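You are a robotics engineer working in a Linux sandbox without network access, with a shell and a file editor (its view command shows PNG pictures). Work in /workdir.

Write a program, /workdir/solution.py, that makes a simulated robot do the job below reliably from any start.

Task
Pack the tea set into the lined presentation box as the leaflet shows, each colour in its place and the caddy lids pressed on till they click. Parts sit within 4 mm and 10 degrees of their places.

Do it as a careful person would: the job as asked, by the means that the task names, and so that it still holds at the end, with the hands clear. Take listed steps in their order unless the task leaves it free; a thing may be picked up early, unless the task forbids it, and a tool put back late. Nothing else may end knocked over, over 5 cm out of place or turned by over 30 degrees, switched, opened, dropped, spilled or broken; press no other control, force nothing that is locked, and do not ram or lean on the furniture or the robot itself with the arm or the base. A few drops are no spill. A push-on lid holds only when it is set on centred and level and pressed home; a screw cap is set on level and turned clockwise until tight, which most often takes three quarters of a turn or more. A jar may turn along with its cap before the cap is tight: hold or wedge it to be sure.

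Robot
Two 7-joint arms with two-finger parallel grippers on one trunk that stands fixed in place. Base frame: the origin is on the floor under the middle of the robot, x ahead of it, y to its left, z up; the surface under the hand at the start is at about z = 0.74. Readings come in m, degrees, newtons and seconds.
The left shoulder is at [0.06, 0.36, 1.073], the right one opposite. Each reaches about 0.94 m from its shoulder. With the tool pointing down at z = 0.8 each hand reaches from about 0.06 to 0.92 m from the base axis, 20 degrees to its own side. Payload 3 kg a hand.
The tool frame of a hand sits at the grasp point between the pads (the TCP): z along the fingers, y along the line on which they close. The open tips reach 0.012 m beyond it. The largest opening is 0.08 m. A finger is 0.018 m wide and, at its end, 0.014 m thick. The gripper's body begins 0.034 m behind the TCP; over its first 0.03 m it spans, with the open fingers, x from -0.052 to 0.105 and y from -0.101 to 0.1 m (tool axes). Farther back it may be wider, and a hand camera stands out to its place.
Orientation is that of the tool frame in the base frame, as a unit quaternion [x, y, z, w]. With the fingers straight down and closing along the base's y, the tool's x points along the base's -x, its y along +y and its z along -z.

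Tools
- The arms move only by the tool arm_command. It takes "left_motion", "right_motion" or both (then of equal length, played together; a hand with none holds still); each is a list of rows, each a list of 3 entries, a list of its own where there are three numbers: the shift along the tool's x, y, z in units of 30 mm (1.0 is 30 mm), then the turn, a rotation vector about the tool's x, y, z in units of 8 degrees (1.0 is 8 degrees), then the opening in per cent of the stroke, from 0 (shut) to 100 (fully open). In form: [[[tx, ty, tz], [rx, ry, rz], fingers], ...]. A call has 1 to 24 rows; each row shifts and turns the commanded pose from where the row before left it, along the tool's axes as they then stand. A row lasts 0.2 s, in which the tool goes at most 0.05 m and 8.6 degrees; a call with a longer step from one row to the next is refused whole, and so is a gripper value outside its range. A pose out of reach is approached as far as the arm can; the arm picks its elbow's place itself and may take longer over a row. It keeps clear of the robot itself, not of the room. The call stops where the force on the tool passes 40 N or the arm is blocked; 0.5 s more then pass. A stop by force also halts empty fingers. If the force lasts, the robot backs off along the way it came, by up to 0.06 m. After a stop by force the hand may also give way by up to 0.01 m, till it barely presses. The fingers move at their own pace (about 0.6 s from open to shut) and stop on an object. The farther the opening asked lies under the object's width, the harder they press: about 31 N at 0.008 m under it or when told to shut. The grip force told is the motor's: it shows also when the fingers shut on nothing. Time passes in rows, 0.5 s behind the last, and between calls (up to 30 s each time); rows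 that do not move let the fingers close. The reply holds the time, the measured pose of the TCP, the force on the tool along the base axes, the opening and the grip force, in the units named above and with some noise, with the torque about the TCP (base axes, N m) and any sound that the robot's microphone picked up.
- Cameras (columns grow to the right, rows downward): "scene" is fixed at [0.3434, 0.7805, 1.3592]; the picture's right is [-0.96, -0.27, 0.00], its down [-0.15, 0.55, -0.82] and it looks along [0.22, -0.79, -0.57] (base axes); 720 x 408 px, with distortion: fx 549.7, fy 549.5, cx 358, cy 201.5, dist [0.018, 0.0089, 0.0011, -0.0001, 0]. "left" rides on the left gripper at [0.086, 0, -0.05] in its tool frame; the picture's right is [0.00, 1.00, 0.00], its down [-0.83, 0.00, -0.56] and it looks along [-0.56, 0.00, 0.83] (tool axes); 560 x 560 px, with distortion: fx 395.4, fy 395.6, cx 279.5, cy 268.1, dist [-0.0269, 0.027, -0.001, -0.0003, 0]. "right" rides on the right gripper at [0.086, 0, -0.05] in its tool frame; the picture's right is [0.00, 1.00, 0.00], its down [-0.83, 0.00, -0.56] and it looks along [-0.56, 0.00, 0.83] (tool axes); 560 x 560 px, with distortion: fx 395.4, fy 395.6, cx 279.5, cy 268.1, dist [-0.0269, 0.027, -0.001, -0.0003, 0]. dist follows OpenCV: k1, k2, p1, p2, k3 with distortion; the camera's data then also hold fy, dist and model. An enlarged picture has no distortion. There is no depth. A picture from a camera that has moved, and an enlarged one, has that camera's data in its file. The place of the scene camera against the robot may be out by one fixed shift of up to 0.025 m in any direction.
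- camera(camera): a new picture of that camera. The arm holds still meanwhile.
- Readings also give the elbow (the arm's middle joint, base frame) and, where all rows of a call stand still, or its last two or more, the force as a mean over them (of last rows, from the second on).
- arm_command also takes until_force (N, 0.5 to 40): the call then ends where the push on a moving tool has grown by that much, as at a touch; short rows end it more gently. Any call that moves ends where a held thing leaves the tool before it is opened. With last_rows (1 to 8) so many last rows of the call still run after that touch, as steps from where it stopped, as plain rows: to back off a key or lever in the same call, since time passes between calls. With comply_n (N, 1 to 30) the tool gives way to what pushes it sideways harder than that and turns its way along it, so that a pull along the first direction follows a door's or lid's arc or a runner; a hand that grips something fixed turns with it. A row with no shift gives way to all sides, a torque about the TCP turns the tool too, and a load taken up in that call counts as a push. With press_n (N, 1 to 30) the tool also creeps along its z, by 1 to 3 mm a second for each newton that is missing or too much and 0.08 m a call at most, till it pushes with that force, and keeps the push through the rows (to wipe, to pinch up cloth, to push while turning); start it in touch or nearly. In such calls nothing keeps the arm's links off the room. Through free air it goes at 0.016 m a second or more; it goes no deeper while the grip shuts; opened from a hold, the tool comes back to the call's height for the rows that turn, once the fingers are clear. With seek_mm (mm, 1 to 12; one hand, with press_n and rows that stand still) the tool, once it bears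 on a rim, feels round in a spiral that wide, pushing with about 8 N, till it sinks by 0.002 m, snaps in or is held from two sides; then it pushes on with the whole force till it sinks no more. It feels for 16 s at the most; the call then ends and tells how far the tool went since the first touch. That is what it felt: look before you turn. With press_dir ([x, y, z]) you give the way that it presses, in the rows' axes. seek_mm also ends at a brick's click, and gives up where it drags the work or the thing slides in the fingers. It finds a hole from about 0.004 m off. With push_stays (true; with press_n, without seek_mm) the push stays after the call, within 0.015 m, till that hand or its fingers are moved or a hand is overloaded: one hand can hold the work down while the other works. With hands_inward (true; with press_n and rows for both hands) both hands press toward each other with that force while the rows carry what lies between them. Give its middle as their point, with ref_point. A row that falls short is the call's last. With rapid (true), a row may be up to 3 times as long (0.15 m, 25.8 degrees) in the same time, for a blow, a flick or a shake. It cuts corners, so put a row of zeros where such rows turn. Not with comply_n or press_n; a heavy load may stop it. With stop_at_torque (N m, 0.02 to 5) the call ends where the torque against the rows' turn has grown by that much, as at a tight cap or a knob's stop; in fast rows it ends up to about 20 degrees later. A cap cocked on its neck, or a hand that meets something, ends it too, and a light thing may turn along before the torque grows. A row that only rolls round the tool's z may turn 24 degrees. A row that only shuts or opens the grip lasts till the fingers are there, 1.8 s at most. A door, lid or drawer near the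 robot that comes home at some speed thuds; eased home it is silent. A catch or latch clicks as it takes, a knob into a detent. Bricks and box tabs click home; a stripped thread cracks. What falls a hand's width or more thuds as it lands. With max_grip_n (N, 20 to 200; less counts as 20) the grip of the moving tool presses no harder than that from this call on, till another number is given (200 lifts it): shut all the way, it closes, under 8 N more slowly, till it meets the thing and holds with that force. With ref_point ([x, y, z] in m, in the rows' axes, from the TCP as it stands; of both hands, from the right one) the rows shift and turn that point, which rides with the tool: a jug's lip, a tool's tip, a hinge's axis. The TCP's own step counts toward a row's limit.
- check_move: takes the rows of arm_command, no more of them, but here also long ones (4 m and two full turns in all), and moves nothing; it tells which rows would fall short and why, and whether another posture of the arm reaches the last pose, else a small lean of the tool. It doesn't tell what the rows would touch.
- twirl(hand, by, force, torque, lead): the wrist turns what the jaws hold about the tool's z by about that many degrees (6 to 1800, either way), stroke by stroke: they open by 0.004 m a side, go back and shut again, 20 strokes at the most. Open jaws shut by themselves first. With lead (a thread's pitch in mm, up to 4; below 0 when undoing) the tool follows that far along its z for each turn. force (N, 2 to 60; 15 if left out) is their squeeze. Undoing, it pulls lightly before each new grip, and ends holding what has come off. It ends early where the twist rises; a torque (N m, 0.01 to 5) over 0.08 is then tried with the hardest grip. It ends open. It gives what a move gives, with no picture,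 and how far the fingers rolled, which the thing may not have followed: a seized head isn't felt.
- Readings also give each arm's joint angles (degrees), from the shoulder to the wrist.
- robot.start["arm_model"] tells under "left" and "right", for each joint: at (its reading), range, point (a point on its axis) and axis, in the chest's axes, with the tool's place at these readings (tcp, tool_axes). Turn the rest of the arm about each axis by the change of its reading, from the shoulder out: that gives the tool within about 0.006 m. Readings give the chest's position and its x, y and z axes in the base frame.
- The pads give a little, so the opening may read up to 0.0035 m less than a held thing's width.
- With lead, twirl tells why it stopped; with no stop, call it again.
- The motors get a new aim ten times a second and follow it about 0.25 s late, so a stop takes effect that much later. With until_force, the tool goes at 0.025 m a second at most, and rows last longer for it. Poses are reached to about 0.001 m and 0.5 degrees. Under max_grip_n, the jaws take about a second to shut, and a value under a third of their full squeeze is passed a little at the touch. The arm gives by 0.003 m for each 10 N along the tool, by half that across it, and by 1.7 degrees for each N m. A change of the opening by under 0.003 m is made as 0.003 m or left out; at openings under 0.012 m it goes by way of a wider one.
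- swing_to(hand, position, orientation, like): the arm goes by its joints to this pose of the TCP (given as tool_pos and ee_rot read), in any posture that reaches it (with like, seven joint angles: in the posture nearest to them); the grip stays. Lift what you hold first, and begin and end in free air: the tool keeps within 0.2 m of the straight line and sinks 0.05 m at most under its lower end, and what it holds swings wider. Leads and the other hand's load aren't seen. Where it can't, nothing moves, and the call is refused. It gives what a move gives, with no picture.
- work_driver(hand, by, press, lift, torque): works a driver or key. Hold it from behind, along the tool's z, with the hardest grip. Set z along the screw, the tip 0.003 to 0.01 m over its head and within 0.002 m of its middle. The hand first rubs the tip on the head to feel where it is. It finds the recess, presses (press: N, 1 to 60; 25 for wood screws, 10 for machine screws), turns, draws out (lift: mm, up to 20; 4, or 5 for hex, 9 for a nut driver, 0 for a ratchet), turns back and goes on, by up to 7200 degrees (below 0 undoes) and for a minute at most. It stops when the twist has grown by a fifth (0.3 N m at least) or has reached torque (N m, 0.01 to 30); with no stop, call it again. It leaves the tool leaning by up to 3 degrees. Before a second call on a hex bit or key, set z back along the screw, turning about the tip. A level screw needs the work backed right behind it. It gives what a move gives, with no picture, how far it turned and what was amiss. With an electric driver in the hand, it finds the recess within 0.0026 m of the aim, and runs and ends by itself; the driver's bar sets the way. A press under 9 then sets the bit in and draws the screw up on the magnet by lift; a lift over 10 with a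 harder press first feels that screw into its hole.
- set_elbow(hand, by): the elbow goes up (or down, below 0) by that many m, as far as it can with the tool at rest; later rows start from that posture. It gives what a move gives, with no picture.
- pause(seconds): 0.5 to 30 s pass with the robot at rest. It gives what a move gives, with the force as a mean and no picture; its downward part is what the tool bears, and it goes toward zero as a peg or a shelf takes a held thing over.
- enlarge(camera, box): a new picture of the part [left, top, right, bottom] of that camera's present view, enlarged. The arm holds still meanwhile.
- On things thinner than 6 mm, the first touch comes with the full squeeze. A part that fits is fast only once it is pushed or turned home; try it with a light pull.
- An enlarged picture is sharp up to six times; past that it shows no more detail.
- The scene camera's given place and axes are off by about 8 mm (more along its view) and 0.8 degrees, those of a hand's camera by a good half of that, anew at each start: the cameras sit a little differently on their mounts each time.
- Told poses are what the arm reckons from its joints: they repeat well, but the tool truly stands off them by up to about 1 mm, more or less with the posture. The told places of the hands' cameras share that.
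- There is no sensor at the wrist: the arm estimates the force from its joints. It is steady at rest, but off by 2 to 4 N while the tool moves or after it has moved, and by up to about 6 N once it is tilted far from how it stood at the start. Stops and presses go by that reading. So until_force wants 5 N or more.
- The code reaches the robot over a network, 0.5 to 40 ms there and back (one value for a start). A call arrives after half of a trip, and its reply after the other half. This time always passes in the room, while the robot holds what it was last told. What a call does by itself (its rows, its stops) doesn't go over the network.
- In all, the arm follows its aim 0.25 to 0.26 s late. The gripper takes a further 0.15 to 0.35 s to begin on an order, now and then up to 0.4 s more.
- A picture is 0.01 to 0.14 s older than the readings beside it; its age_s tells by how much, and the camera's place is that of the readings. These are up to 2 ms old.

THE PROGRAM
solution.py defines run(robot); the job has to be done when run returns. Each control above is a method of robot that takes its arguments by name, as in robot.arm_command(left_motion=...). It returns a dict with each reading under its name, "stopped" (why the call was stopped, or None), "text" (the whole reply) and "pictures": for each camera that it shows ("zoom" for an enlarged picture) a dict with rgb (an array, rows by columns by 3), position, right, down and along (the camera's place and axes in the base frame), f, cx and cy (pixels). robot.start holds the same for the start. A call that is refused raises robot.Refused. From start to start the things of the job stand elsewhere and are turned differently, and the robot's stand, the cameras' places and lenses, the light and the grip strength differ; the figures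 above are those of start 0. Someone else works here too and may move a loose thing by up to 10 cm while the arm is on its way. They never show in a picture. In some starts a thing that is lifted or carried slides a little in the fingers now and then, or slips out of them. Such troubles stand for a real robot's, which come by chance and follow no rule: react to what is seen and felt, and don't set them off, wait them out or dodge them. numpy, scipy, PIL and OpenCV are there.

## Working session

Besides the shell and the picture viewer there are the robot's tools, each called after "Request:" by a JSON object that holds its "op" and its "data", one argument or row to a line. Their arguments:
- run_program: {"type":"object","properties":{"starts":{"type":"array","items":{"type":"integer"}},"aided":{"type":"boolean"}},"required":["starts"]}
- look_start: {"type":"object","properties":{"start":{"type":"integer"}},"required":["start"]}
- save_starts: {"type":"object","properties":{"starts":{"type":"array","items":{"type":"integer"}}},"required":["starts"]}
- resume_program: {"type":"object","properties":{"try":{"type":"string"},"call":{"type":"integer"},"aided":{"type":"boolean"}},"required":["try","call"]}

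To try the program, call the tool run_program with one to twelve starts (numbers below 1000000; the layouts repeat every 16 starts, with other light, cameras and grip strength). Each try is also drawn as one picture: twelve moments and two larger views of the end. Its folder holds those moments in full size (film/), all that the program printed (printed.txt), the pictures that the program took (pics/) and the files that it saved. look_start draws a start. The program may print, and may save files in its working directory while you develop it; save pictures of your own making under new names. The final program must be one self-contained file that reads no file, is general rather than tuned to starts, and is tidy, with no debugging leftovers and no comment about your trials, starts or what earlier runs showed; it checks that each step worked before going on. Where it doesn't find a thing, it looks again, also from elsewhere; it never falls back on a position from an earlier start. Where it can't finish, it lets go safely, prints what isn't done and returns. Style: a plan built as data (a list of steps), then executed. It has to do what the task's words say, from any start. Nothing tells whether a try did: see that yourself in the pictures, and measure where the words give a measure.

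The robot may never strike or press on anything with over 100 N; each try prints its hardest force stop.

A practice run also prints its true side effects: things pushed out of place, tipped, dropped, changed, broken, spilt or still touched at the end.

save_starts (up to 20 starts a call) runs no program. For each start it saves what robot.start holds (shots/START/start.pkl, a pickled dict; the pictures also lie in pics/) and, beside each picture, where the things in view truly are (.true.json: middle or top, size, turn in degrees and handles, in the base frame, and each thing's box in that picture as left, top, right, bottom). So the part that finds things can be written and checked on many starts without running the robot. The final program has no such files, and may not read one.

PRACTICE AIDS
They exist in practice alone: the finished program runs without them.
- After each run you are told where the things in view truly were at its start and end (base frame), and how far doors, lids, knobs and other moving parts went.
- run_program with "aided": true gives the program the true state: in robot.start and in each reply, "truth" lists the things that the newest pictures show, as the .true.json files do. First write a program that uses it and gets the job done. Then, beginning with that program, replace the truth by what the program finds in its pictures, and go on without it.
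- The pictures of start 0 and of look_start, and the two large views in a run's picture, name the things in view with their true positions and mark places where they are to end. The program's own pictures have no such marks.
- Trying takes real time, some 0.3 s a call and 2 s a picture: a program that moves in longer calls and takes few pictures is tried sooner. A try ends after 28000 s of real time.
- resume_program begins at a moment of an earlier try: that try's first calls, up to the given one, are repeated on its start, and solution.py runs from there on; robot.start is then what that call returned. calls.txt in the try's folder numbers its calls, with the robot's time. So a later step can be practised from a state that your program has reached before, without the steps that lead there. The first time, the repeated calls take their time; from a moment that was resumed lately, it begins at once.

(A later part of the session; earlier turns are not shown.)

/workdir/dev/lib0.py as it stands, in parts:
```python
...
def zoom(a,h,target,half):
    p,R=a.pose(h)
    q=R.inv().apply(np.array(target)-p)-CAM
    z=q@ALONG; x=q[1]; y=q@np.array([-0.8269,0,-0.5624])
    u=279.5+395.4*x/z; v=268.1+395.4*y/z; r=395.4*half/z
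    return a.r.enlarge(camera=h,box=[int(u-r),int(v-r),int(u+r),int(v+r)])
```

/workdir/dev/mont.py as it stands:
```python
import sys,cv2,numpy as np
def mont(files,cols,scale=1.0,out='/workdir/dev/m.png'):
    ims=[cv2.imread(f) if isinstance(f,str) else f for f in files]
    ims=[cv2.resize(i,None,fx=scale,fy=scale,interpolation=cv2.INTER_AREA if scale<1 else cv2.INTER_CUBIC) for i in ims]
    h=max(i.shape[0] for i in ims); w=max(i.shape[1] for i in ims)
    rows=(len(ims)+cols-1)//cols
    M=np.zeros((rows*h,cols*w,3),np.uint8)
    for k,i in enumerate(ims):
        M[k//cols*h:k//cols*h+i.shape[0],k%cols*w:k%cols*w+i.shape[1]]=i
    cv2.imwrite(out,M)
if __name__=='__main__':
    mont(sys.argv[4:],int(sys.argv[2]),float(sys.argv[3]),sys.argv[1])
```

Request:
{"op": "run_program", "data": {
  "starts": [0]
}}

```text
start 0: the program crashed; ended at 54 s after 87 calls; force stops 0; side effects: none; picture: runs/004_start0/film.png
truly, at the start (base frame, m): lined presentation box middle [0.685, 0.054, 0.759], turned -89.0 degrees; tasting cup middle [0.455, 0.055, 0.754], turned -105.0 degrees; tasting cup middle [0.586, 0.304, 0.754], turned 178.0 degrees; tasting cup middle [0.669, 0.342, 0.754], turned 99.0 degrees; tasting cup middle [0.427, 0.256, 0.754], turned 124.0 degrees; tasting cup middle [0.764, 0.277, 0.754], turned 84.0 degrees; tasting cup middle [0.528, -0.057, 0.754], turned 176.0 degrees; little teapot middle [0.863, 0.344, 0.765], turned -167.0 degrees; little teapot lid middle [0.846, 0.232, 0.754], turned 108.0 degrees; sharing pitcher middle [0.844, 0.125, 0.764], turned -174.0 degrees; tea strainer middle [0.85, 0.01, 0.75], turned 90.0 degrees; sample caddy middle [0.477, -0.299, 0.765], turned -88.0 degrees; sample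 caddy middle [0.553, -0.298, 0.765], turned 145.0 degrees; cup coaster middle [0.75, -0.175, 0.772], turned -80.0 degrees; cup coaster middle [0.755, -0.199, 0.772], turned -80.0 degrees; cup coaster middle [0.759, -0.224, 0.772], turned -80.0 degrees
truly, at the end (base frame, m): lined presentation box middle [0.685, 0.054, 0.759], turned -89.0 degrees; tasting cup middle [0.455, 0.055, 0.754], turned -105.0 degrees; tasting cup middle [0.586, 0.304, 0.754], turned 178.0 degrees; tasting cup middle [0.669, 0.342, 0.754], turned 99.0 degrees; tasting cup middle [0.427, 0.256, 0.754], turned 124.0 degrees; tasting cup middle [0.764, 0.277, 0.754], turned 84.0 degrees; tasting cup middle [0.528, -0.057, 0.754], turned 176.0 degrees; little teapot middle [0.863, 0.344, 0.765], turned -167.0 degrees; little teapot lid middle [0.846, 0.232, 0.754], turned 108.0 degrees; sharing pitcher middle [0.844, 0.125, 0.764], turned -174.0 degrees; tea strainer middle [0.85, 0.01, 0.75], turned 90.0 degrees; sample caddy middle [0.553, -0.298, 0.765], turned 145.0 degrees; cup coaster middle [0.75, -0.175, 0.772], turned -80.0 degrees; cup coaster middle [0.755, -0.199, 0.772], turned -80.0 degrees; cup coaster middle [0.759, -0.224, 0.772], turned -80.0 degrees; cup coaster middle [0.763, -0.248, 0.772], turned -80.0 degrees
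rkdir/runs/004_start0 1798129518.4801872
right -> [ 0.4  -0.45  1.1 ] [0.3997, -0.4497, 1.0993] None 2.0
left -> [0.68030222 0.054      1.03865884] [0.6799, 0.0542, 1.039] None 4.0
left -> [0.54702088 0.054      1.04624335] [0.547, 0.054, 1.0463] None 5.7
left -> [0.62199955 0.12908101 1.02054845] [0.6232, 0.128, 1.0215] None 7.8
left -> [0.69661821 0.11989017 1.00999466] [0.6961, 0.1209, 1.0099] None 9.7
left -> [0.68605444 0.05460878 1.01896338] [0.6862, 0.0549, 1.018] None 11.6
left -> [0.66267259 0.05793692 0.99817926] [0.6624, 0.0574, 0.9992] None 13.3
left -> [0.69661821 0.11989017 1.00999466] [0.6967, 0.12, 1.0093] None 16.4
left -> [0.56940129 0.054      1.01308903] [0.5693, 0.0542, 1.0133] None 19.7
left -> [ 0.61569554 -0.01530446  1.02054845] [0.6161, -0.0152, 1.0205] None 21.5
left -> [0.46545265 0.25       0.90051844] [0.4662, 0.2501, 0.8999] None 25.6
left -> [0.63918754 0.2        0.98147366] [0.6403, 0.2016, 0.9797] None 27.4
left -> [0.6  0.3  1.05] [0.5999, 0.2999, 1.0497] None 30.5
left -> [0.78708425 0.24       0.97031539] [0.7876, 0.2402, 0.9704] None 33.6
left -> [0.6  0.3  1.05] [0.5993, 0.2986, 1.0497] None 36.6
left -> [0.4  0.45 1.1 ] [0.3995, 0.4498, 1.1002] None 39.5
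right -> [ 0.62785323 -0.22        1.02868558] [0.6268, -0.221, 1.0285] None 42.3
right -> [ 0.37606967 -0.25        0.92351298] [0.3776, -0.249, 0.9235] None 46.4
right -> [ 0.71451527 -0.09876913  0.93906145] [0.7136, -0.0993, 0.9411] None 49.8
right -> [ 0.73773624 -0.16745224  0.97031539] [0.7311, -0.1538, 0.9627] None 53.5
Traceback (most recent call last):
  File "solution.py", line 70, in run
    shot('right',tag,p,hf)
    ~~~~^^^^^^^^^^^^^^^^^^
  File "solution.py", line 39, in shot
    r=robot.camera(camera=h) if target is None else zoom(a,h,target,half)
                                                    ~~~~^^^^^^^^^^^^^^^^^
  File "solution.py", line 32, in zoom
    return a.r.enlarge(camera=h,box=[int(u-r),int(v-r),int(u+r),int(v+r)])
           ~~~~~~~~~~~^^^^^^^^^^^^^^^^^^^^^^^^^^^^^^^^^^^^^^^^^^^^^^^^^^^^
Refused: -46 is not a number from 0 to 560
```

```bash
cd /workdir; head -2 runs/004_start0/printed.txt; ls runs/004_start0/pics/*.png | xargs -n1 basename | tr '\n' ' '; python3 - <<'E'
import sys; sys.path.insert(0,'dev')
from mont import mont
import cv2,glob
fs=sorted(glob.glob('runs/004_start0/pics/*zoom.png'))
R=lambda f:cv2.rotate(cv2.imread(f),cv2.ROTATE_180)
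mont([R(f) for f in fs[18:27]],3,0.9,'dev/a.png')
mont([R(f) for f in fs[27:36]],3,0.9,'dev/b.png')
mont([R(f) for f in fs[36:45]],3,0.9,'dev/c.png')
print(len(fs),[f[-12:-9] for f in fs[18:]])
E
```

```text
2 /workdir/runs/004_start0 1798129518.4801872
right -> [ 0.4  -0.45  1.1 ] [0.3997, -0.4497, 1.0993] None 2.0
000_left.png 000_right.png 000_scene.png 003_left.png 004_zoom.png 005_zoom.png 006_zoom.png 007_zoom.png 008_zoom.png 009_zoom.png 012_left.png 013_zoom.png 014_zoom.png 015_zoom.png 016_zoom.png 017_zoom.png 018_zoom.png 020_left.png 022_left.png 025_left.png 027_left.png 028_zoom.png 029_zoom.png 030_zoom.png 031_zoom.png 032_zoom.png 033_zoom.png 035_left.png 038_left.png 039_zoom.png 040_zoom.png 041_zoom.png 042_zoom.png 043_zoom.png 044_zoom.png 046_left.png 049_left.png 050_zoom.png 051_zoom.png 052_zoom.png 053_zoom.png 054_zoom.png 056_left.png 057_zoom.png 058_zoom.png 059_zoom.png 060_zoom.png 061_zoom.png 065_left.png 066_zoom.png 067_zoom.png 068_zoom.png 069_zoom.png 074_right.png 075_zoom.png 076_zoom.png 077_zoom.png 078_zoom.png 081_right.png 082_zoom.png 083_zoom.png 084_zoom.png 085_zoom.png 086_zoom.png 088_right.png 089_zoom.png 092_right.png 093_zoom.png 094_zoom.png 50 ['039', '040', '041', '042', '043', '044', '050', '051', '052', '053', '054', '057', '058', '059', '060', '061', '066', '067', '068', '069', '075', '076', '077', '078', '082', '083', '084', '085', '086', '089', '093', '094']
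```

View /workdir/dev/a.png

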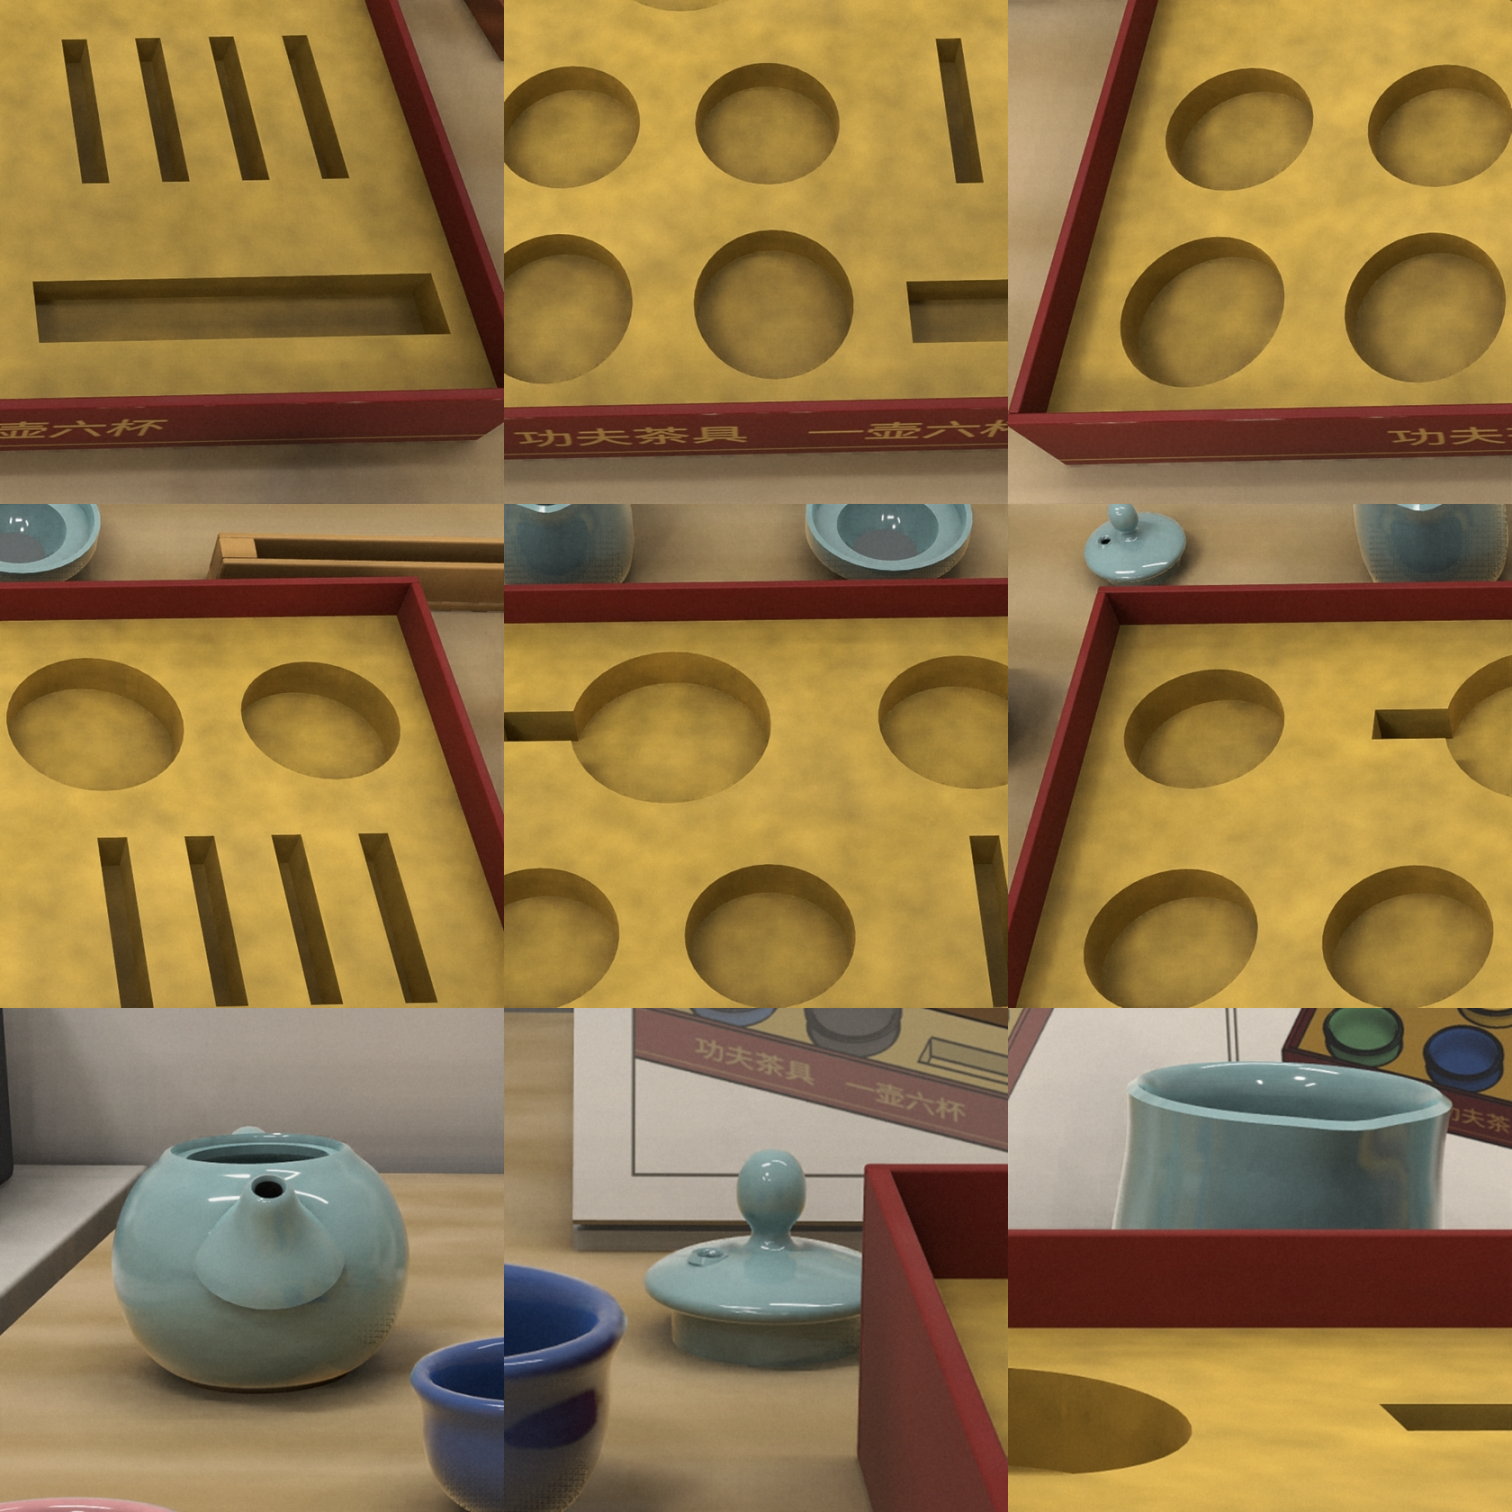

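View /workdir/dev/b.png

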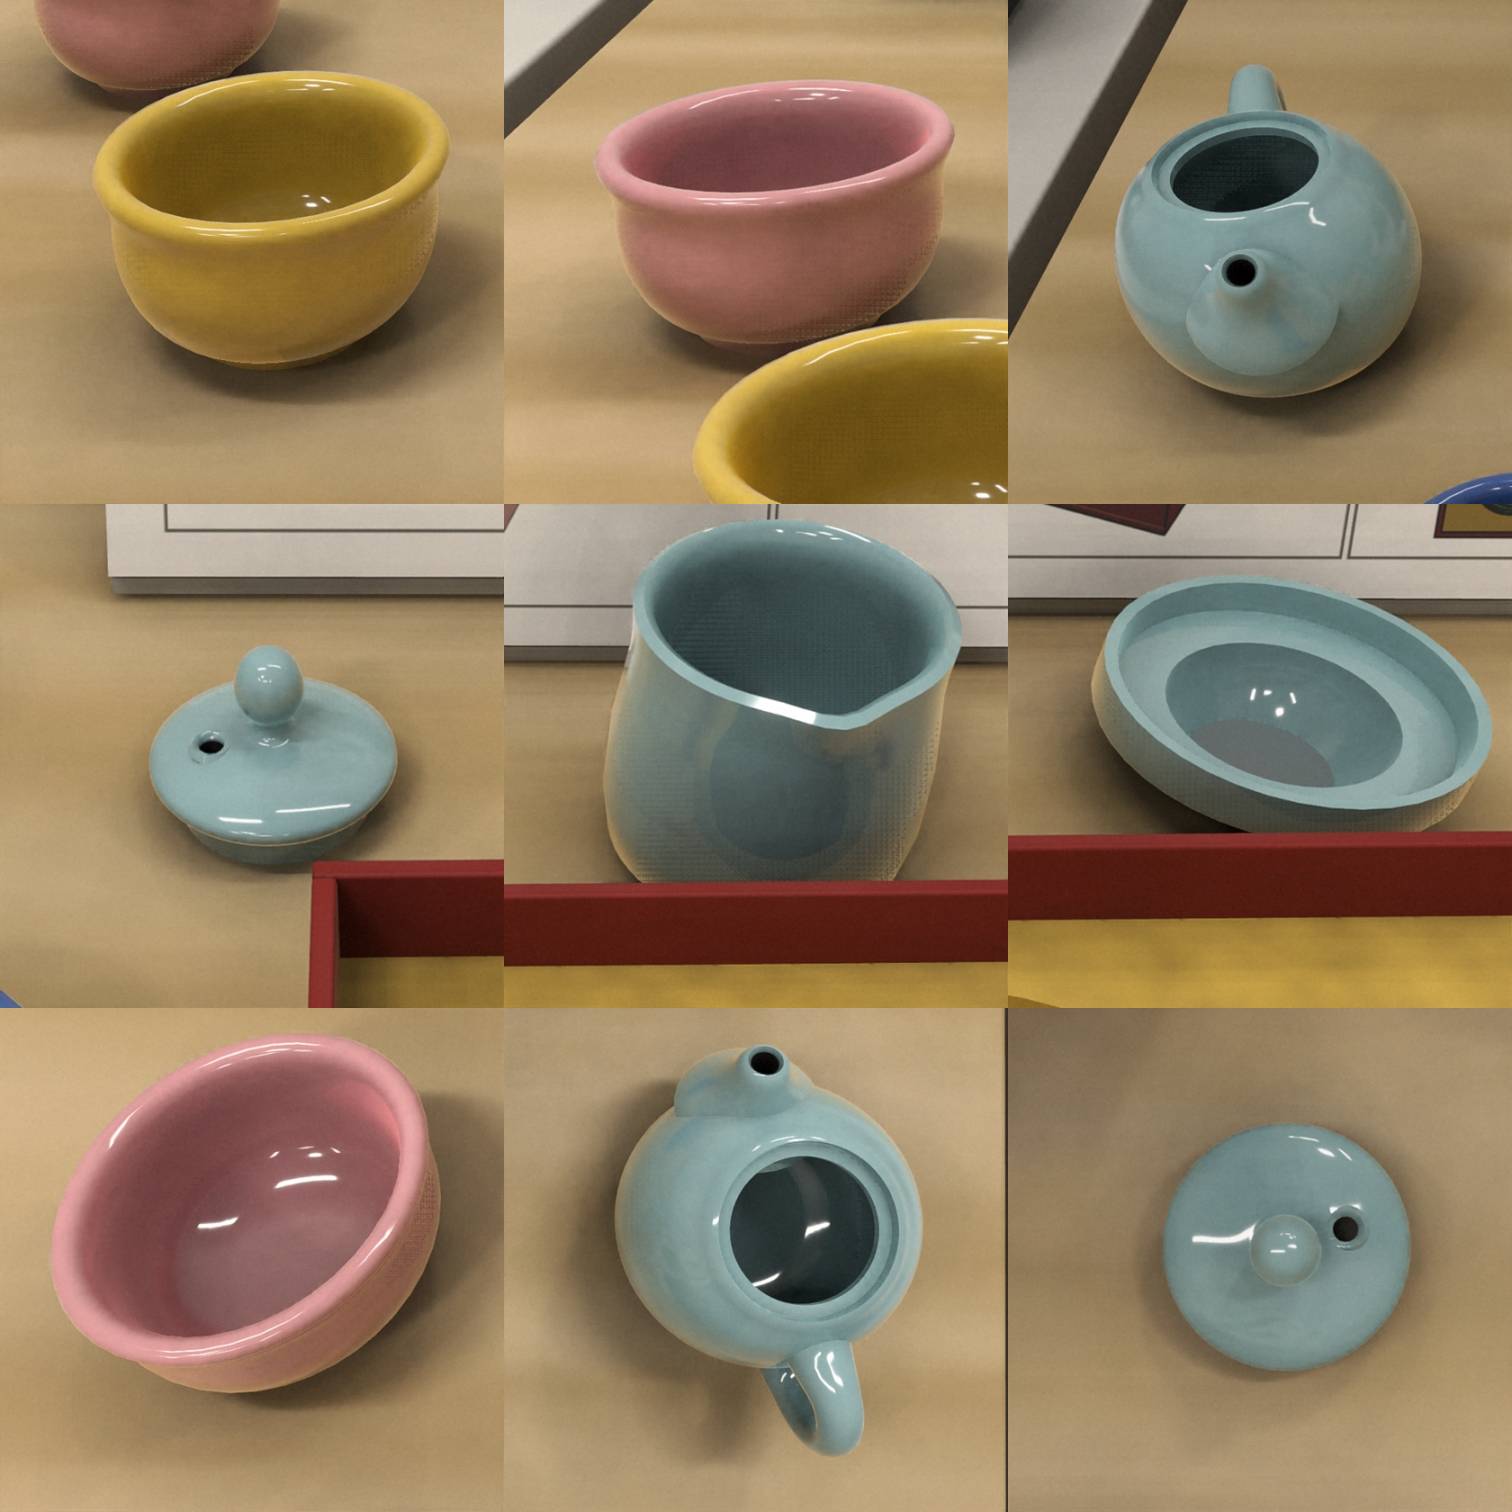

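View /workdir/dev/c.png

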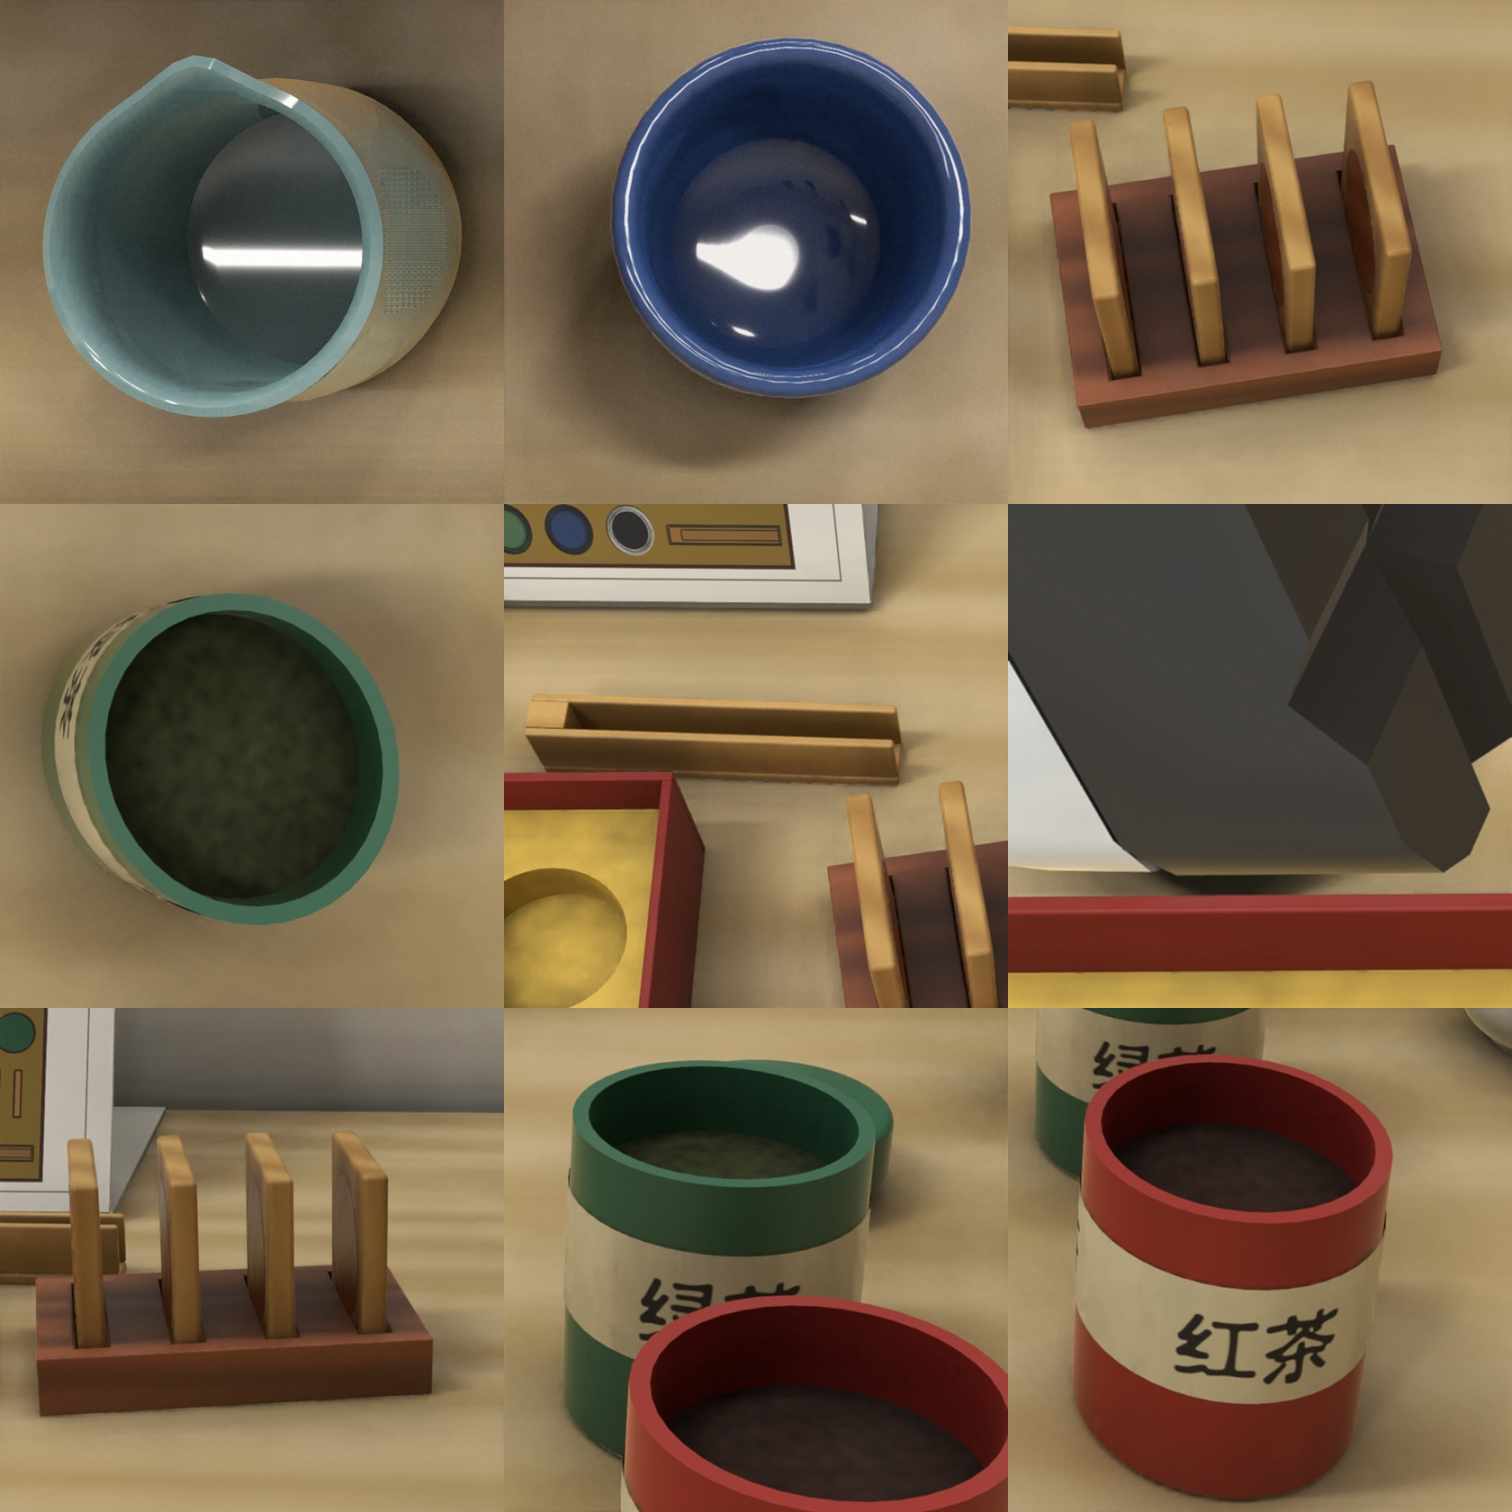

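```bash
cd /workdir; python3 - <<'E'
import sys; sys.path.insert(0,'dev')
from mont import mont
import cv2,glob
R=lambda n:cv2.rotate(cv2.imread(glob.glob(f'runs/004_start0/pics/{n}_*.png')[0]),cv2.ROTATE_180)
mont([R(f) for f in ['085','089','093','094','003','027']],3,0.85,'dev/a.png')
E
```

```text
(no output)
```

View /workdir/dev/a.png

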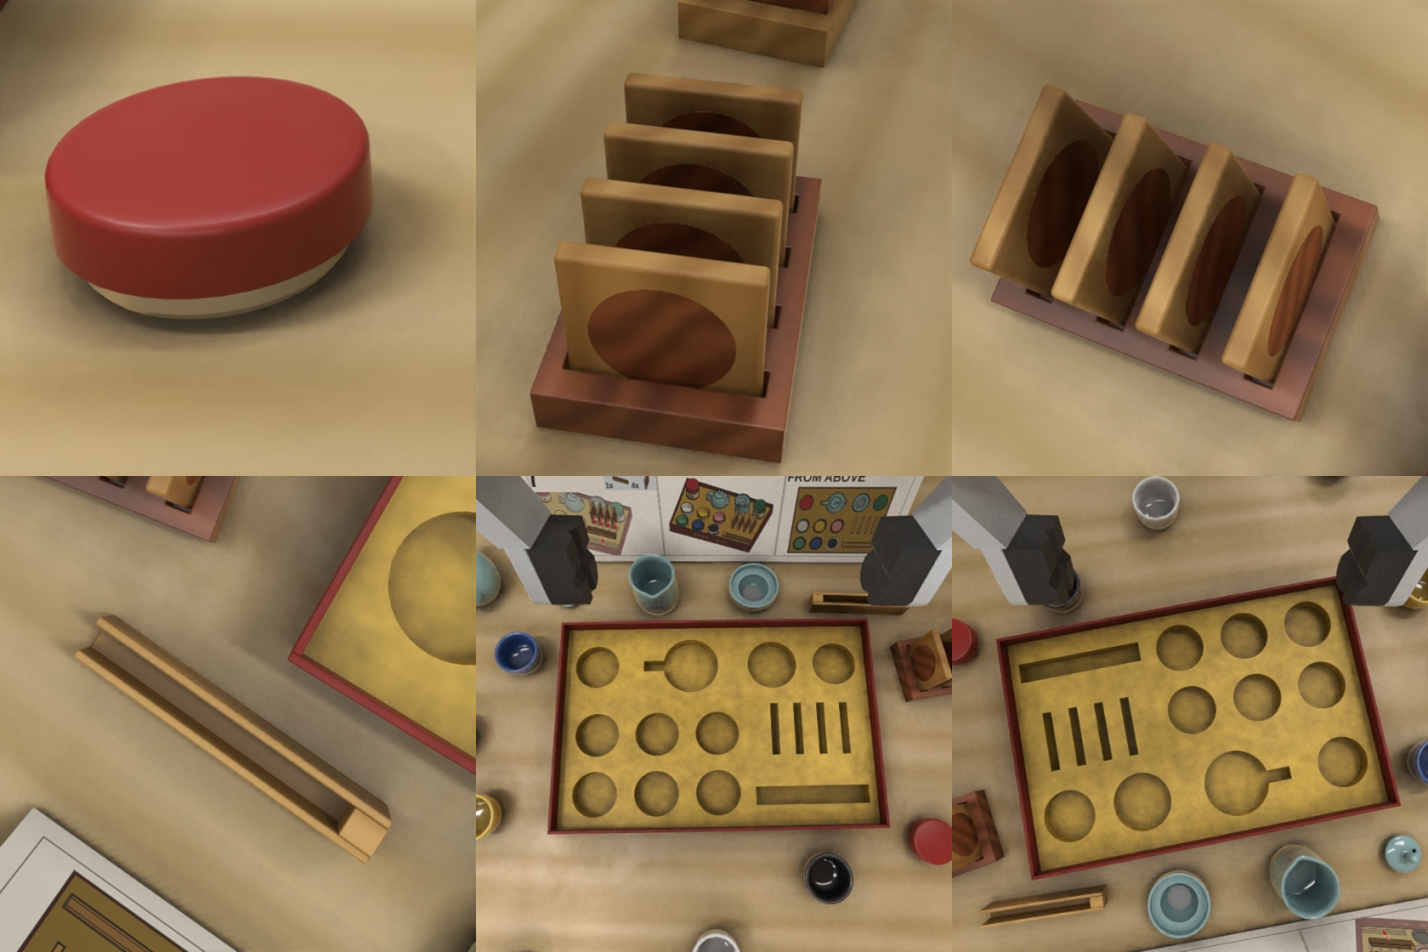

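```bash
cd /workdir; cat > dev/v0.py <<'E'
import numpy as np, cv2, json, glob
from scipy.spatial.transform import Rotation as Rot
from scipy.optimize import least_squares
class V:
    def __init__(s,f):
        s.name=f; d=json.load(open(f[:-4]+'.json')); s.d=d
        s.bgr=cv2.imread(f); s.img=cv2.GaussianBlur(s.bgr[...,::-1].astype(np.float32),(0,0),0.8)
        s.p=np.array(d['position']); s.R=Rot.from_matrix(np.array([d['right'],d['down'],d['along']]).T).as_matrix()
        s.f=d['f']; s.fy=d.get('fy',s.f); s.c=np.array([d['cx'],d['cy']]); s.k=d.get('dist',[0]*5)
        s.m=np.zeros(6)
    def cam(s,m=None):
        m=s.m if m is None else m
        return s.p+s.R@m[:3], s.R@Rot.from_rotvec(m[3:6]).as_matrix()
    def proj(s,P,m=None):
        p,R=s.cam(m); q=(P-p)@R; x=q[...,0]/q[...,2]; y=q[...,1]/q[...,2]; r2=x*x+y*y; k=s.k
        a=1+k[0]*r2+k[1]*r2*r2
        return np.stack([s.f*(x*a+2*k[2]*x*y+k[3]*(r2+2*x*x)),s.fy*(y*a+k[2]*(r2+2*y*y)+2*k[3]*x*y)],-1)+s.c
    def ray(s,uv):
        K=np.array([[s.f,0,s.c[0]],[0,s.fy,s.c[1]],[0,0,1]])
        n=cv2.undistortPoints(np.array(uv,float).reshape(-1,1,2),K,np.array(s.k,float)).reshape(-1,2)
        p,R=s.cam(); return p,np.c_[n,np.ones(len(n))]@R.T
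    def hit(s,uv,z):
        p,d=s.ray(uv); return p+d*((z-p[2])/d[:,2])[:,None]
    def sample(s,uv):
        uv=uv.astype(np.float32); return cv2.remap(s.img,uv[...,0],uv[...,1],cv2.INTER_CUBIC)
def circ(cx,cy,r,z,n=36):
    a=np.arange(n)*2*np.pi/n; N=np.c_[np.cos(a),np.sin(a),0*a]
    return np.array([cx,cy,z])+r*N,N
def seg(a,b,n,nrm):
    t=np.linspace(0.1,0.9,n)[:,None]; return np.array(a)*(1-t)+np.array(b)*t,np.tile(nrm,(n,1)).astype(float)
def rect(cx,cy,w,h,z,nw,nh):
    w/=2;h/=2
    L=[seg([cx-w,cy-h,z],[cx+w,cy-h,z],nw,[0,-1,0]),seg([cx-w,cy+h,z],[cx+w,cy+h,z],nw,[0,1,0]),seg([cx-w,cy-h,z],[cx-w,cy+h,z],nh,[-1,0,0]),seg([cx+w,cy-h,z],[cx+w,cy+h,z],nh,[1,0,0])]
    return np.vstack([l[0] for l in L]),np.vstack([l[1] for l in L])
def find(v,P,N,w,sign=1):
    uv=v.proj(P); T=np.cross([0,0,1],N); t=v.proj(P+T*1e-4)-uv; n=np.c_[t[:,1],-t[:,0]]; n/=np.linalg.norm(n,axis=1)[:,None]
    n*=np.sign(((v.proj(P+N*1e-4)-uv)*n).sum(1))[:,None]
    s=np.arange(-w-1,w+1.01,0.25); S=v.sample(uv[:,None]+n[:,None]*s[None,:,None])
    d=(S[:,4:]-S[:,:-4]); g=d.mean(2)*sign if sign else np.linalg.norm(d,axis=2)/1.7; s=s[2:-2]
    i=g[:,1:-1].argmax(1)+1; k=np.arange(len(P)); a,b,c=g[k,i-1],g[k,i],g[k,i+1]
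    o=s[i]+0.25*np.clip(0.5*(a-c)/np.minimum(a-2*b+c,-1e-6),-1,1)
    ok=(uv>8).all(1)&(uv<551).all(1)&(b>3)&(abs(o)<w)
    return uv+n*o[:,None],n,ok
E
cat > dev/box0.py <<'E'
from v0 import *
fs=[f for f in sorted(glob.glob('../runs/004_start0/pics/*.png')) if 3<=int(f.split('/')[-1][:3])<=46]
vs=[V(f) for f in fs]
C=[[-130.5,64.2,25],[-28.8,64.2,32],[60.5,64.2,27],[129,64.2,25]]+[[x,y,25] for y in(-11.7,-74) for x in(-127,-63.8,0.4)]
Rr=[[x,-8,10,58] for x in (61.3,86.3,111.3,136.3)]+[[98.4,-77.6,122,22]]
x0=np.r_[np.zeros(6),0.685,0.054,np.radians(-89),0.760,np.ravel(C)/1e3,np.ravel(Rr)/1e3,.336,.222,.778]
def model(x):
    z=x[9]; L=[circ(*c,z) for c in x[10:40].reshape(-1,3)]+[rect(*r,z,3 if r[2]<.05 else 16,8 if r[2]<.05 else 4) for r in x[40:60].reshape(-1,4)]
    P=np.vstack([l[0] for l in L]);N=np.vstack([l[1] for l in L])
    R=Rot.from_euler('z',x[8]).as_matrix(); return P@R.T+[x[6],x[7],0],N@R.T
x=x0.copy()
for it,w in enumerate([7,5,4,3,2,1.5,1.5]):
    P,N=model(x); obs=[]
    for v in vs:
        v.m=x[:6]
        if v.f>500 and it<2: continue
        obs.append((v,*find(v,P,N,w*(v.f/395)**.7)))
    free=np.r_[0:6,9] if it<1 else np.r_[0:6,8:60]
    if it<1: free=np.r_[0:10]
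    else: free=np.r_[0:6,9:60]; x[6:9]=x0[6:9]
    def res(y):
        xx=x.copy(); xx[free]=y; P,_=model(xx)
        return np.concatenate([(((v.proj(P,xx[:6])-uv)*n).sum(1)*395/v.f)[ok] for v,uv,n,ok in obs])
    r=least_squares(res,x[free],loss='cauchy',f_scale=0.3,x_scale=1e-3); x[free]=r.x
    print(it,np.median(abs(r.fun)),len(r.fun),np.round(x[:3]*1e3,2),np.round(np.degrees(x[3:6]),3),x[6:10])
print(np.round(x[10:40].reshape(-1,3)*1e3,2)); print(np.round(x[40:60].reshape(-1,4)*1e3,2))
P,N=model(x)
for v,uv,n,ok in obs:
    e=((v.proj(P,x[:6])-uv)*n).sum(1); ok=ok&(abs(e)<1*v.f/395); t=np.linalg.lstsq(n[ok],e[ok],rcond=None)[0]
    print(v.name[-12:],v.f,ok.sum(),np.round(t*395/v.f,2),np.round(t,2),end=' | ')
np.save('box0.npy',x)
E
cd dev; time python3 box0.py
```

```text
0 1.513268632592098 3279 [2.64 1.83 4.45] [ 0.815 -0.029  0.762] [ 0.68541058  0.052186   -1.56637939  0.75820517]
1 0.29211266741572106 4193 [ 3.56 -0.47  2.  ] [0.252 0.03  0.031] [ 0.685       0.054      -1.55334303  0.76403256]
2 0.2635559846861748 7426 [ 4.16 -1.68  6.24] [ 0.155 -0.069 -0.063] [ 0.685       0.054      -1.55334303  0.7629801 ]
3 0.26256501310835034 7419 [ 4.15 -1.71  6.16] [ 0.151 -0.066 -0.067] [ 0.685       0.054      -1.55334303  0.76298702]
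4 0.2611083967533057 7415 [ 4.14 -1.7   6.27] [ 0.152 -0.065 -0.07 ] [ 0.685       0.054      -1.55334303  0.76299483]
5 0.2600208083603585 7396 [ 4.12 -1.71  6.27] [ 0.15  -0.061 -0.072] [ 0.685       0.054      -1.55334303  0.76299067]
6 0.26063208173937463 7398 [ 4.12 -1.69  6.41] [ 0.154 -0.062 -0.074] [ 0.685       0.054      -1.55334303  0.76298906]
[[-128.32   63.46   23.59]
 [ -26.6    63.4    30.01]
 [  62.32   63.49   26.58]
 [ 130.59   63.56   23.61]
 [-125.34  -11.62   22.8 ]
 [ -62.12  -11.64   22.8 ]
 [   1.11  -11.64   22.81]
 [-125.25  -72.86   22.77]
 [ -62.09  -73.     22.8 ]
 [   1.19  -72.94   22.81]]
[[ 62.34  -7.66   8.36  55.13]
 [ 87.06  -7.6    8.37  55.09]
 [111.79  -7.52   8.32  55.06]
 [136.53  -7.52   8.32  55.09]
 [ 97.99 -76.7  116.54  18.59]]
003_left.png 395.4 481 [-0.18  0.47] [-0.18  0.47] | 004_zoom.png 1301.4 116 [-0.11  0.13] [-0.35  0.41] | 005_zoom.png 1299.5 151 [-0.09 -0.  ] [-0.3 -0. ] | 006_zoom.png 1300.1 138 [-0.28 -0.03] [-0.93 -0.11] | 007_zoom.png 1373.0 130 [ 0.06 -0.17] [ 0.22 -0.58] | 008_zoom.png 1368.7 107 [ 0.04 -0.13] [ 0.12 -0.45] | 009_zoom.png 1371.6 89 [-0.09  0.04] [-0.3   0.12] | 012_left.png 395.4 437 [ 0.59 -0.28] [ 0.59 -0.28] | 013_zoom.png 1369.5 111 [ 0.79 -0.65] [ 2.72 -2.25] | 014_zoom.png 1371.6 159 [ 0.41 -0.49] [ 1.41 -1.71] | 015_zoom.png 1368.7 139 [ 0.14 -0.41] [ 0.48 -1.41] | 016_zoom.png 1593.7 145 [ 0.19 -0.11] [ 0.77 -0.44] | 017_zoom.png 1599.5 114 [ 0.17 -0.11] [ 0.68 -0.44] | 018_zoom.png 1592.7 106 [-0.11  0.06] [-0.43  0.24] | 020_left.png 395.4 381 [ 0.5  -0.65] [ 0.5  -0.65] | 022_left.png 395.4 415 [-0.87 -0.39] [-0.87 -0.39] | 025_left.png 395.4 469 [-0.14  0.71] [-0.14  0.71] | 027_left.png 395.4 487 [ 0.28 -0.07] [ 0.28 -0.07] | 028_zoom.png 1195.1 121 [-0.13 -0.51] [-0.39 -1.53] |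 029_zoom.png 1210.0 145 [ 0.3  -0.38] [ 0.91 -1.17] | 030_zoom.png 1213.3 144 [ 0.07 -0.26] [ 0.2  -0.79] | 031_zoom.png 1165.8 118 [-0.11  0.  ] [-0.34  0.  ] | 032_zoom.png 1173.1 110 [ 0.01 -0.19] [ 0.03 -0.55] | 033_zoom.png 1174.7 88 [-0.43 -0.32] [-1.27 -0.95] | 035_left.png 395.4 486 [-0.08  0.06] [-0.08  0.06] | 038_left.png 395.4 477 [-0.11  0.36] [-0.11  0.36] | 039_zoom.png 1221.8 128 [-0.46 -0.15] [-1.43 -0.45] | 040_zoom.png 1226.4 159 [-0.19  0.41] [-0.59  1.26] | 041_zoom.png 1227.0 131 [-0.38  0.61] [-1.17  1.89] | 042_zoom.png 1445.8 147 [-0.16  0.21] [-0.58  0.75] | 043_zoom.png 1450.6 115 [-0.1   0.17] [-0.38  0.64] | 044_zoom.png 1447.4 106 [-0.04 -0.16] [-0.15 -0.59] | 046_left.png 395.4 474 [0.25 0.44] [0.25 0.44] | 
real	0m10.253s
user	0m15.740s
sys	0m0.391s
```

```bash
cd /workdir/dev; cat > box1.py <<'E'
from v0 import *
fs=[f for f in sorted(glob.glob('../runs/004_start0/pics/*.png')) if 3<=int(f.split('/')[-1][:3])<=46]
vs=[V(f) for f in fs]
grp=np.cumsum([v.f<500 for v in vs])-1; G=grp.max()+1
x0=np.load('box0.npy'); x0=np.r_[x0,0,0,0,0,0,np.zeros(6*G)]
def model(x):
    z=x[9]; L=[circ(*c,z) for c in x[10:40].reshape(-1,3)]+[rect(*r,z,3 if r[2]<.05 else 16,8 if r[2]<.05 else 4) for r in x[40:60].reshape(-1,4)]
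    P=np.vstack([l[0] for l in L]);N=np.vstack([l[1] for l in L])
    R=Rot.from_euler('z',x[8]).as_matrix(); return P@R.T+[x[6],x[7],0],N@R.T
def pr(v,g,P,x):
    uv=v.proj(P,x[:6]+x[68+6*g:74+6*g])
    return (uv-v.c)*(1+x[63])+v.c+x[64:66]*v.f+(x[66:68]*1000 if v.f>500 else 0)
x=x0.copy()
P,N=model(x)
obs=[]
for v,g in zip(vs,grp):
    v.m=x[:6]; obs.append((v,g,*find(v,P,N,2*(v.f/395)**.7)))
for name,extra in [('pose',[]),('f',[63]),('f+c+zoomoff',[63,64,65,66,67])]:
    free=np.r_[0:6,9:60,extra,68:68+6*G].astype(int)
    def res(y):
        xx=x.copy(); xx[free]=y; P,_=model(xx)
        return np.concatenate([(((pr(v,g,P,xx)-uv)*n).sum(1)*(395/v.f)**.5)[ok] for v,g,uv,n,ok in obs]+[(xx[68:].reshape(-1,6)/np.r_[[5e-4]*3,[1e-3]*3]).ravel()*.3,[(xx[19]-xx[10]-0.262)*1e4]])
    r=least_squares(res,x[free],loss='soft_l1',f_scale=0.2,x_scale=1e-3); x[free]=r.x
    print(name,np.median(abs(r.fun)),len(r.fun),np.round(x[:3]*1e3,2),np.round(np.degrees(x[3:6]),3),x[9],x[63],x[64:66]*395,x[66:68]*1000)
    print(np.round(x[68:].reshape(-1,6)*[1e3,1e3,1e3,57.3,57.3,57.3],2))
print(np.round(x[10:40].reshape(-1,3)*1e3,2).tolist()); print(np.round(x[40:60].reshape(-1,4)*1e3,2).tolist())
np.save('box1.npy',x)
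E
time python3 box1.py
```

```text
pose 0.14975682988536054 7470 [ 5.29 -0.82 -3.29] [-0.015 -0.22  -0.045] 0.7690260679711728 0.0 [0. 0.] [0. 0.]
[[-0.21 -1.08 -0.18 -0.01  0.07 -0.01]
 [ 0.89 -1.22  0.62 -0.3  -0.02  0.04]
 [ 0.32 -0.03  0.21 -0.01  0.05  0.06]
 [-0.83  0.03  0.11  0.03 -0.06 -0.01]
 [ 0.04 -0.02 -0.65  0.05 -0.11  0.04]
 [ 0.45 -0.34  0.06  0.17 -0.16 -0.04]
 [-0.76  0.38 -0.23  0.    0.06 -0.13]
 [ 0.25  1.49  0.47 -0.   -0.01  0.08]
 [-0.4   1.27 -0.49 -0.06  0.15 -0.08]]
f 0.1491528994957208 7470 [ 5.27 -0.73 -2.61] [-0.003 -0.221 -0.048] 0.768925936703035 -0.0016615474217306738 [0. 0.] [0. 0.]
[[-0.19 -1.14 -0.13 -0.02  0.06 -0.01]
 [ 0.88 -1.3   0.74 -0.3  -0.02  0.04]
 [ 0.3  -0.04  0.24 -0.01  0.06  0.05]
 [-0.82  0.04  0.1   0.03 -0.05 -0.01]
 [ 0.03 -0.02 -0.65  0.06 -0.09  0.04]
 [ 0.47 -0.34  0.02  0.19 -0.16 -0.04]
 [-0.76  0.39 -0.25  0.01  0.07 -0.12]
 [ 0.23  1.44  0.51 -0.01 -0.01  0.08]
 [-0.39  1.26 -0.51 -0.05  0.14 -0.08]]
f+c+zoomoff 0.13653096493558717 7470 [ 4.82  0.62 -8.33] [-0.33  -0.307 -0.046] 0.7713215721984324 0.008655916072206064 [-0.96081574  2.30201497] [0.64502698 0.73199756]
[[-0.33 -0.57 -0.59  0.18  0.07 -0.02]
 [ 0.89 -0.99  0.26 -0.28 -0.04  0.03]
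 [ 0.53  0.01  0.31 -0.02  0.    0.05]
 [-0.56 -0.13  0.33 -0.   -0.05 -0.01]
 [ 0.02 -0.09 -0.82  0.16 -0.01  0.05]
 [ 0.37 -0.01 -0.04  0.42 -0.01 -0.04]
 [-0.5   0.21  0.01 -0.03  0.06 -0.12]
 [ 0.3   1.61  0.46 -0.   -0.03  0.09]
 [-0.55  0.86 -0.71 -0.06  0.15 -0.07]]
[[-129.79, 64.03, 23.85], [-26.88, 64.12, 30.37], [63.15, 64.2, 26.9], [132.21, 64.26, 23.89], [-126.82, -11.89, 23.06], [-62.87, -11.87, 23.08], [1.09, -11.85, 23.1], [-126.81, -73.87, 23.06], [-62.89, -73.88, 23.07], [1.07, -73.88, 23.08]]
[[63.13, -7.81, 8.48, 55.9], [88.15, -7.77, 8.46, 55.86], [113.17, -7.74, 8.42, 55.87], [138.21, -7.75, 8.45, 55.86], [99.14, -77.82, 117.98, 18.89]]
real	0m21.730s
user	0m28.290s
sys	0m0.415s
```

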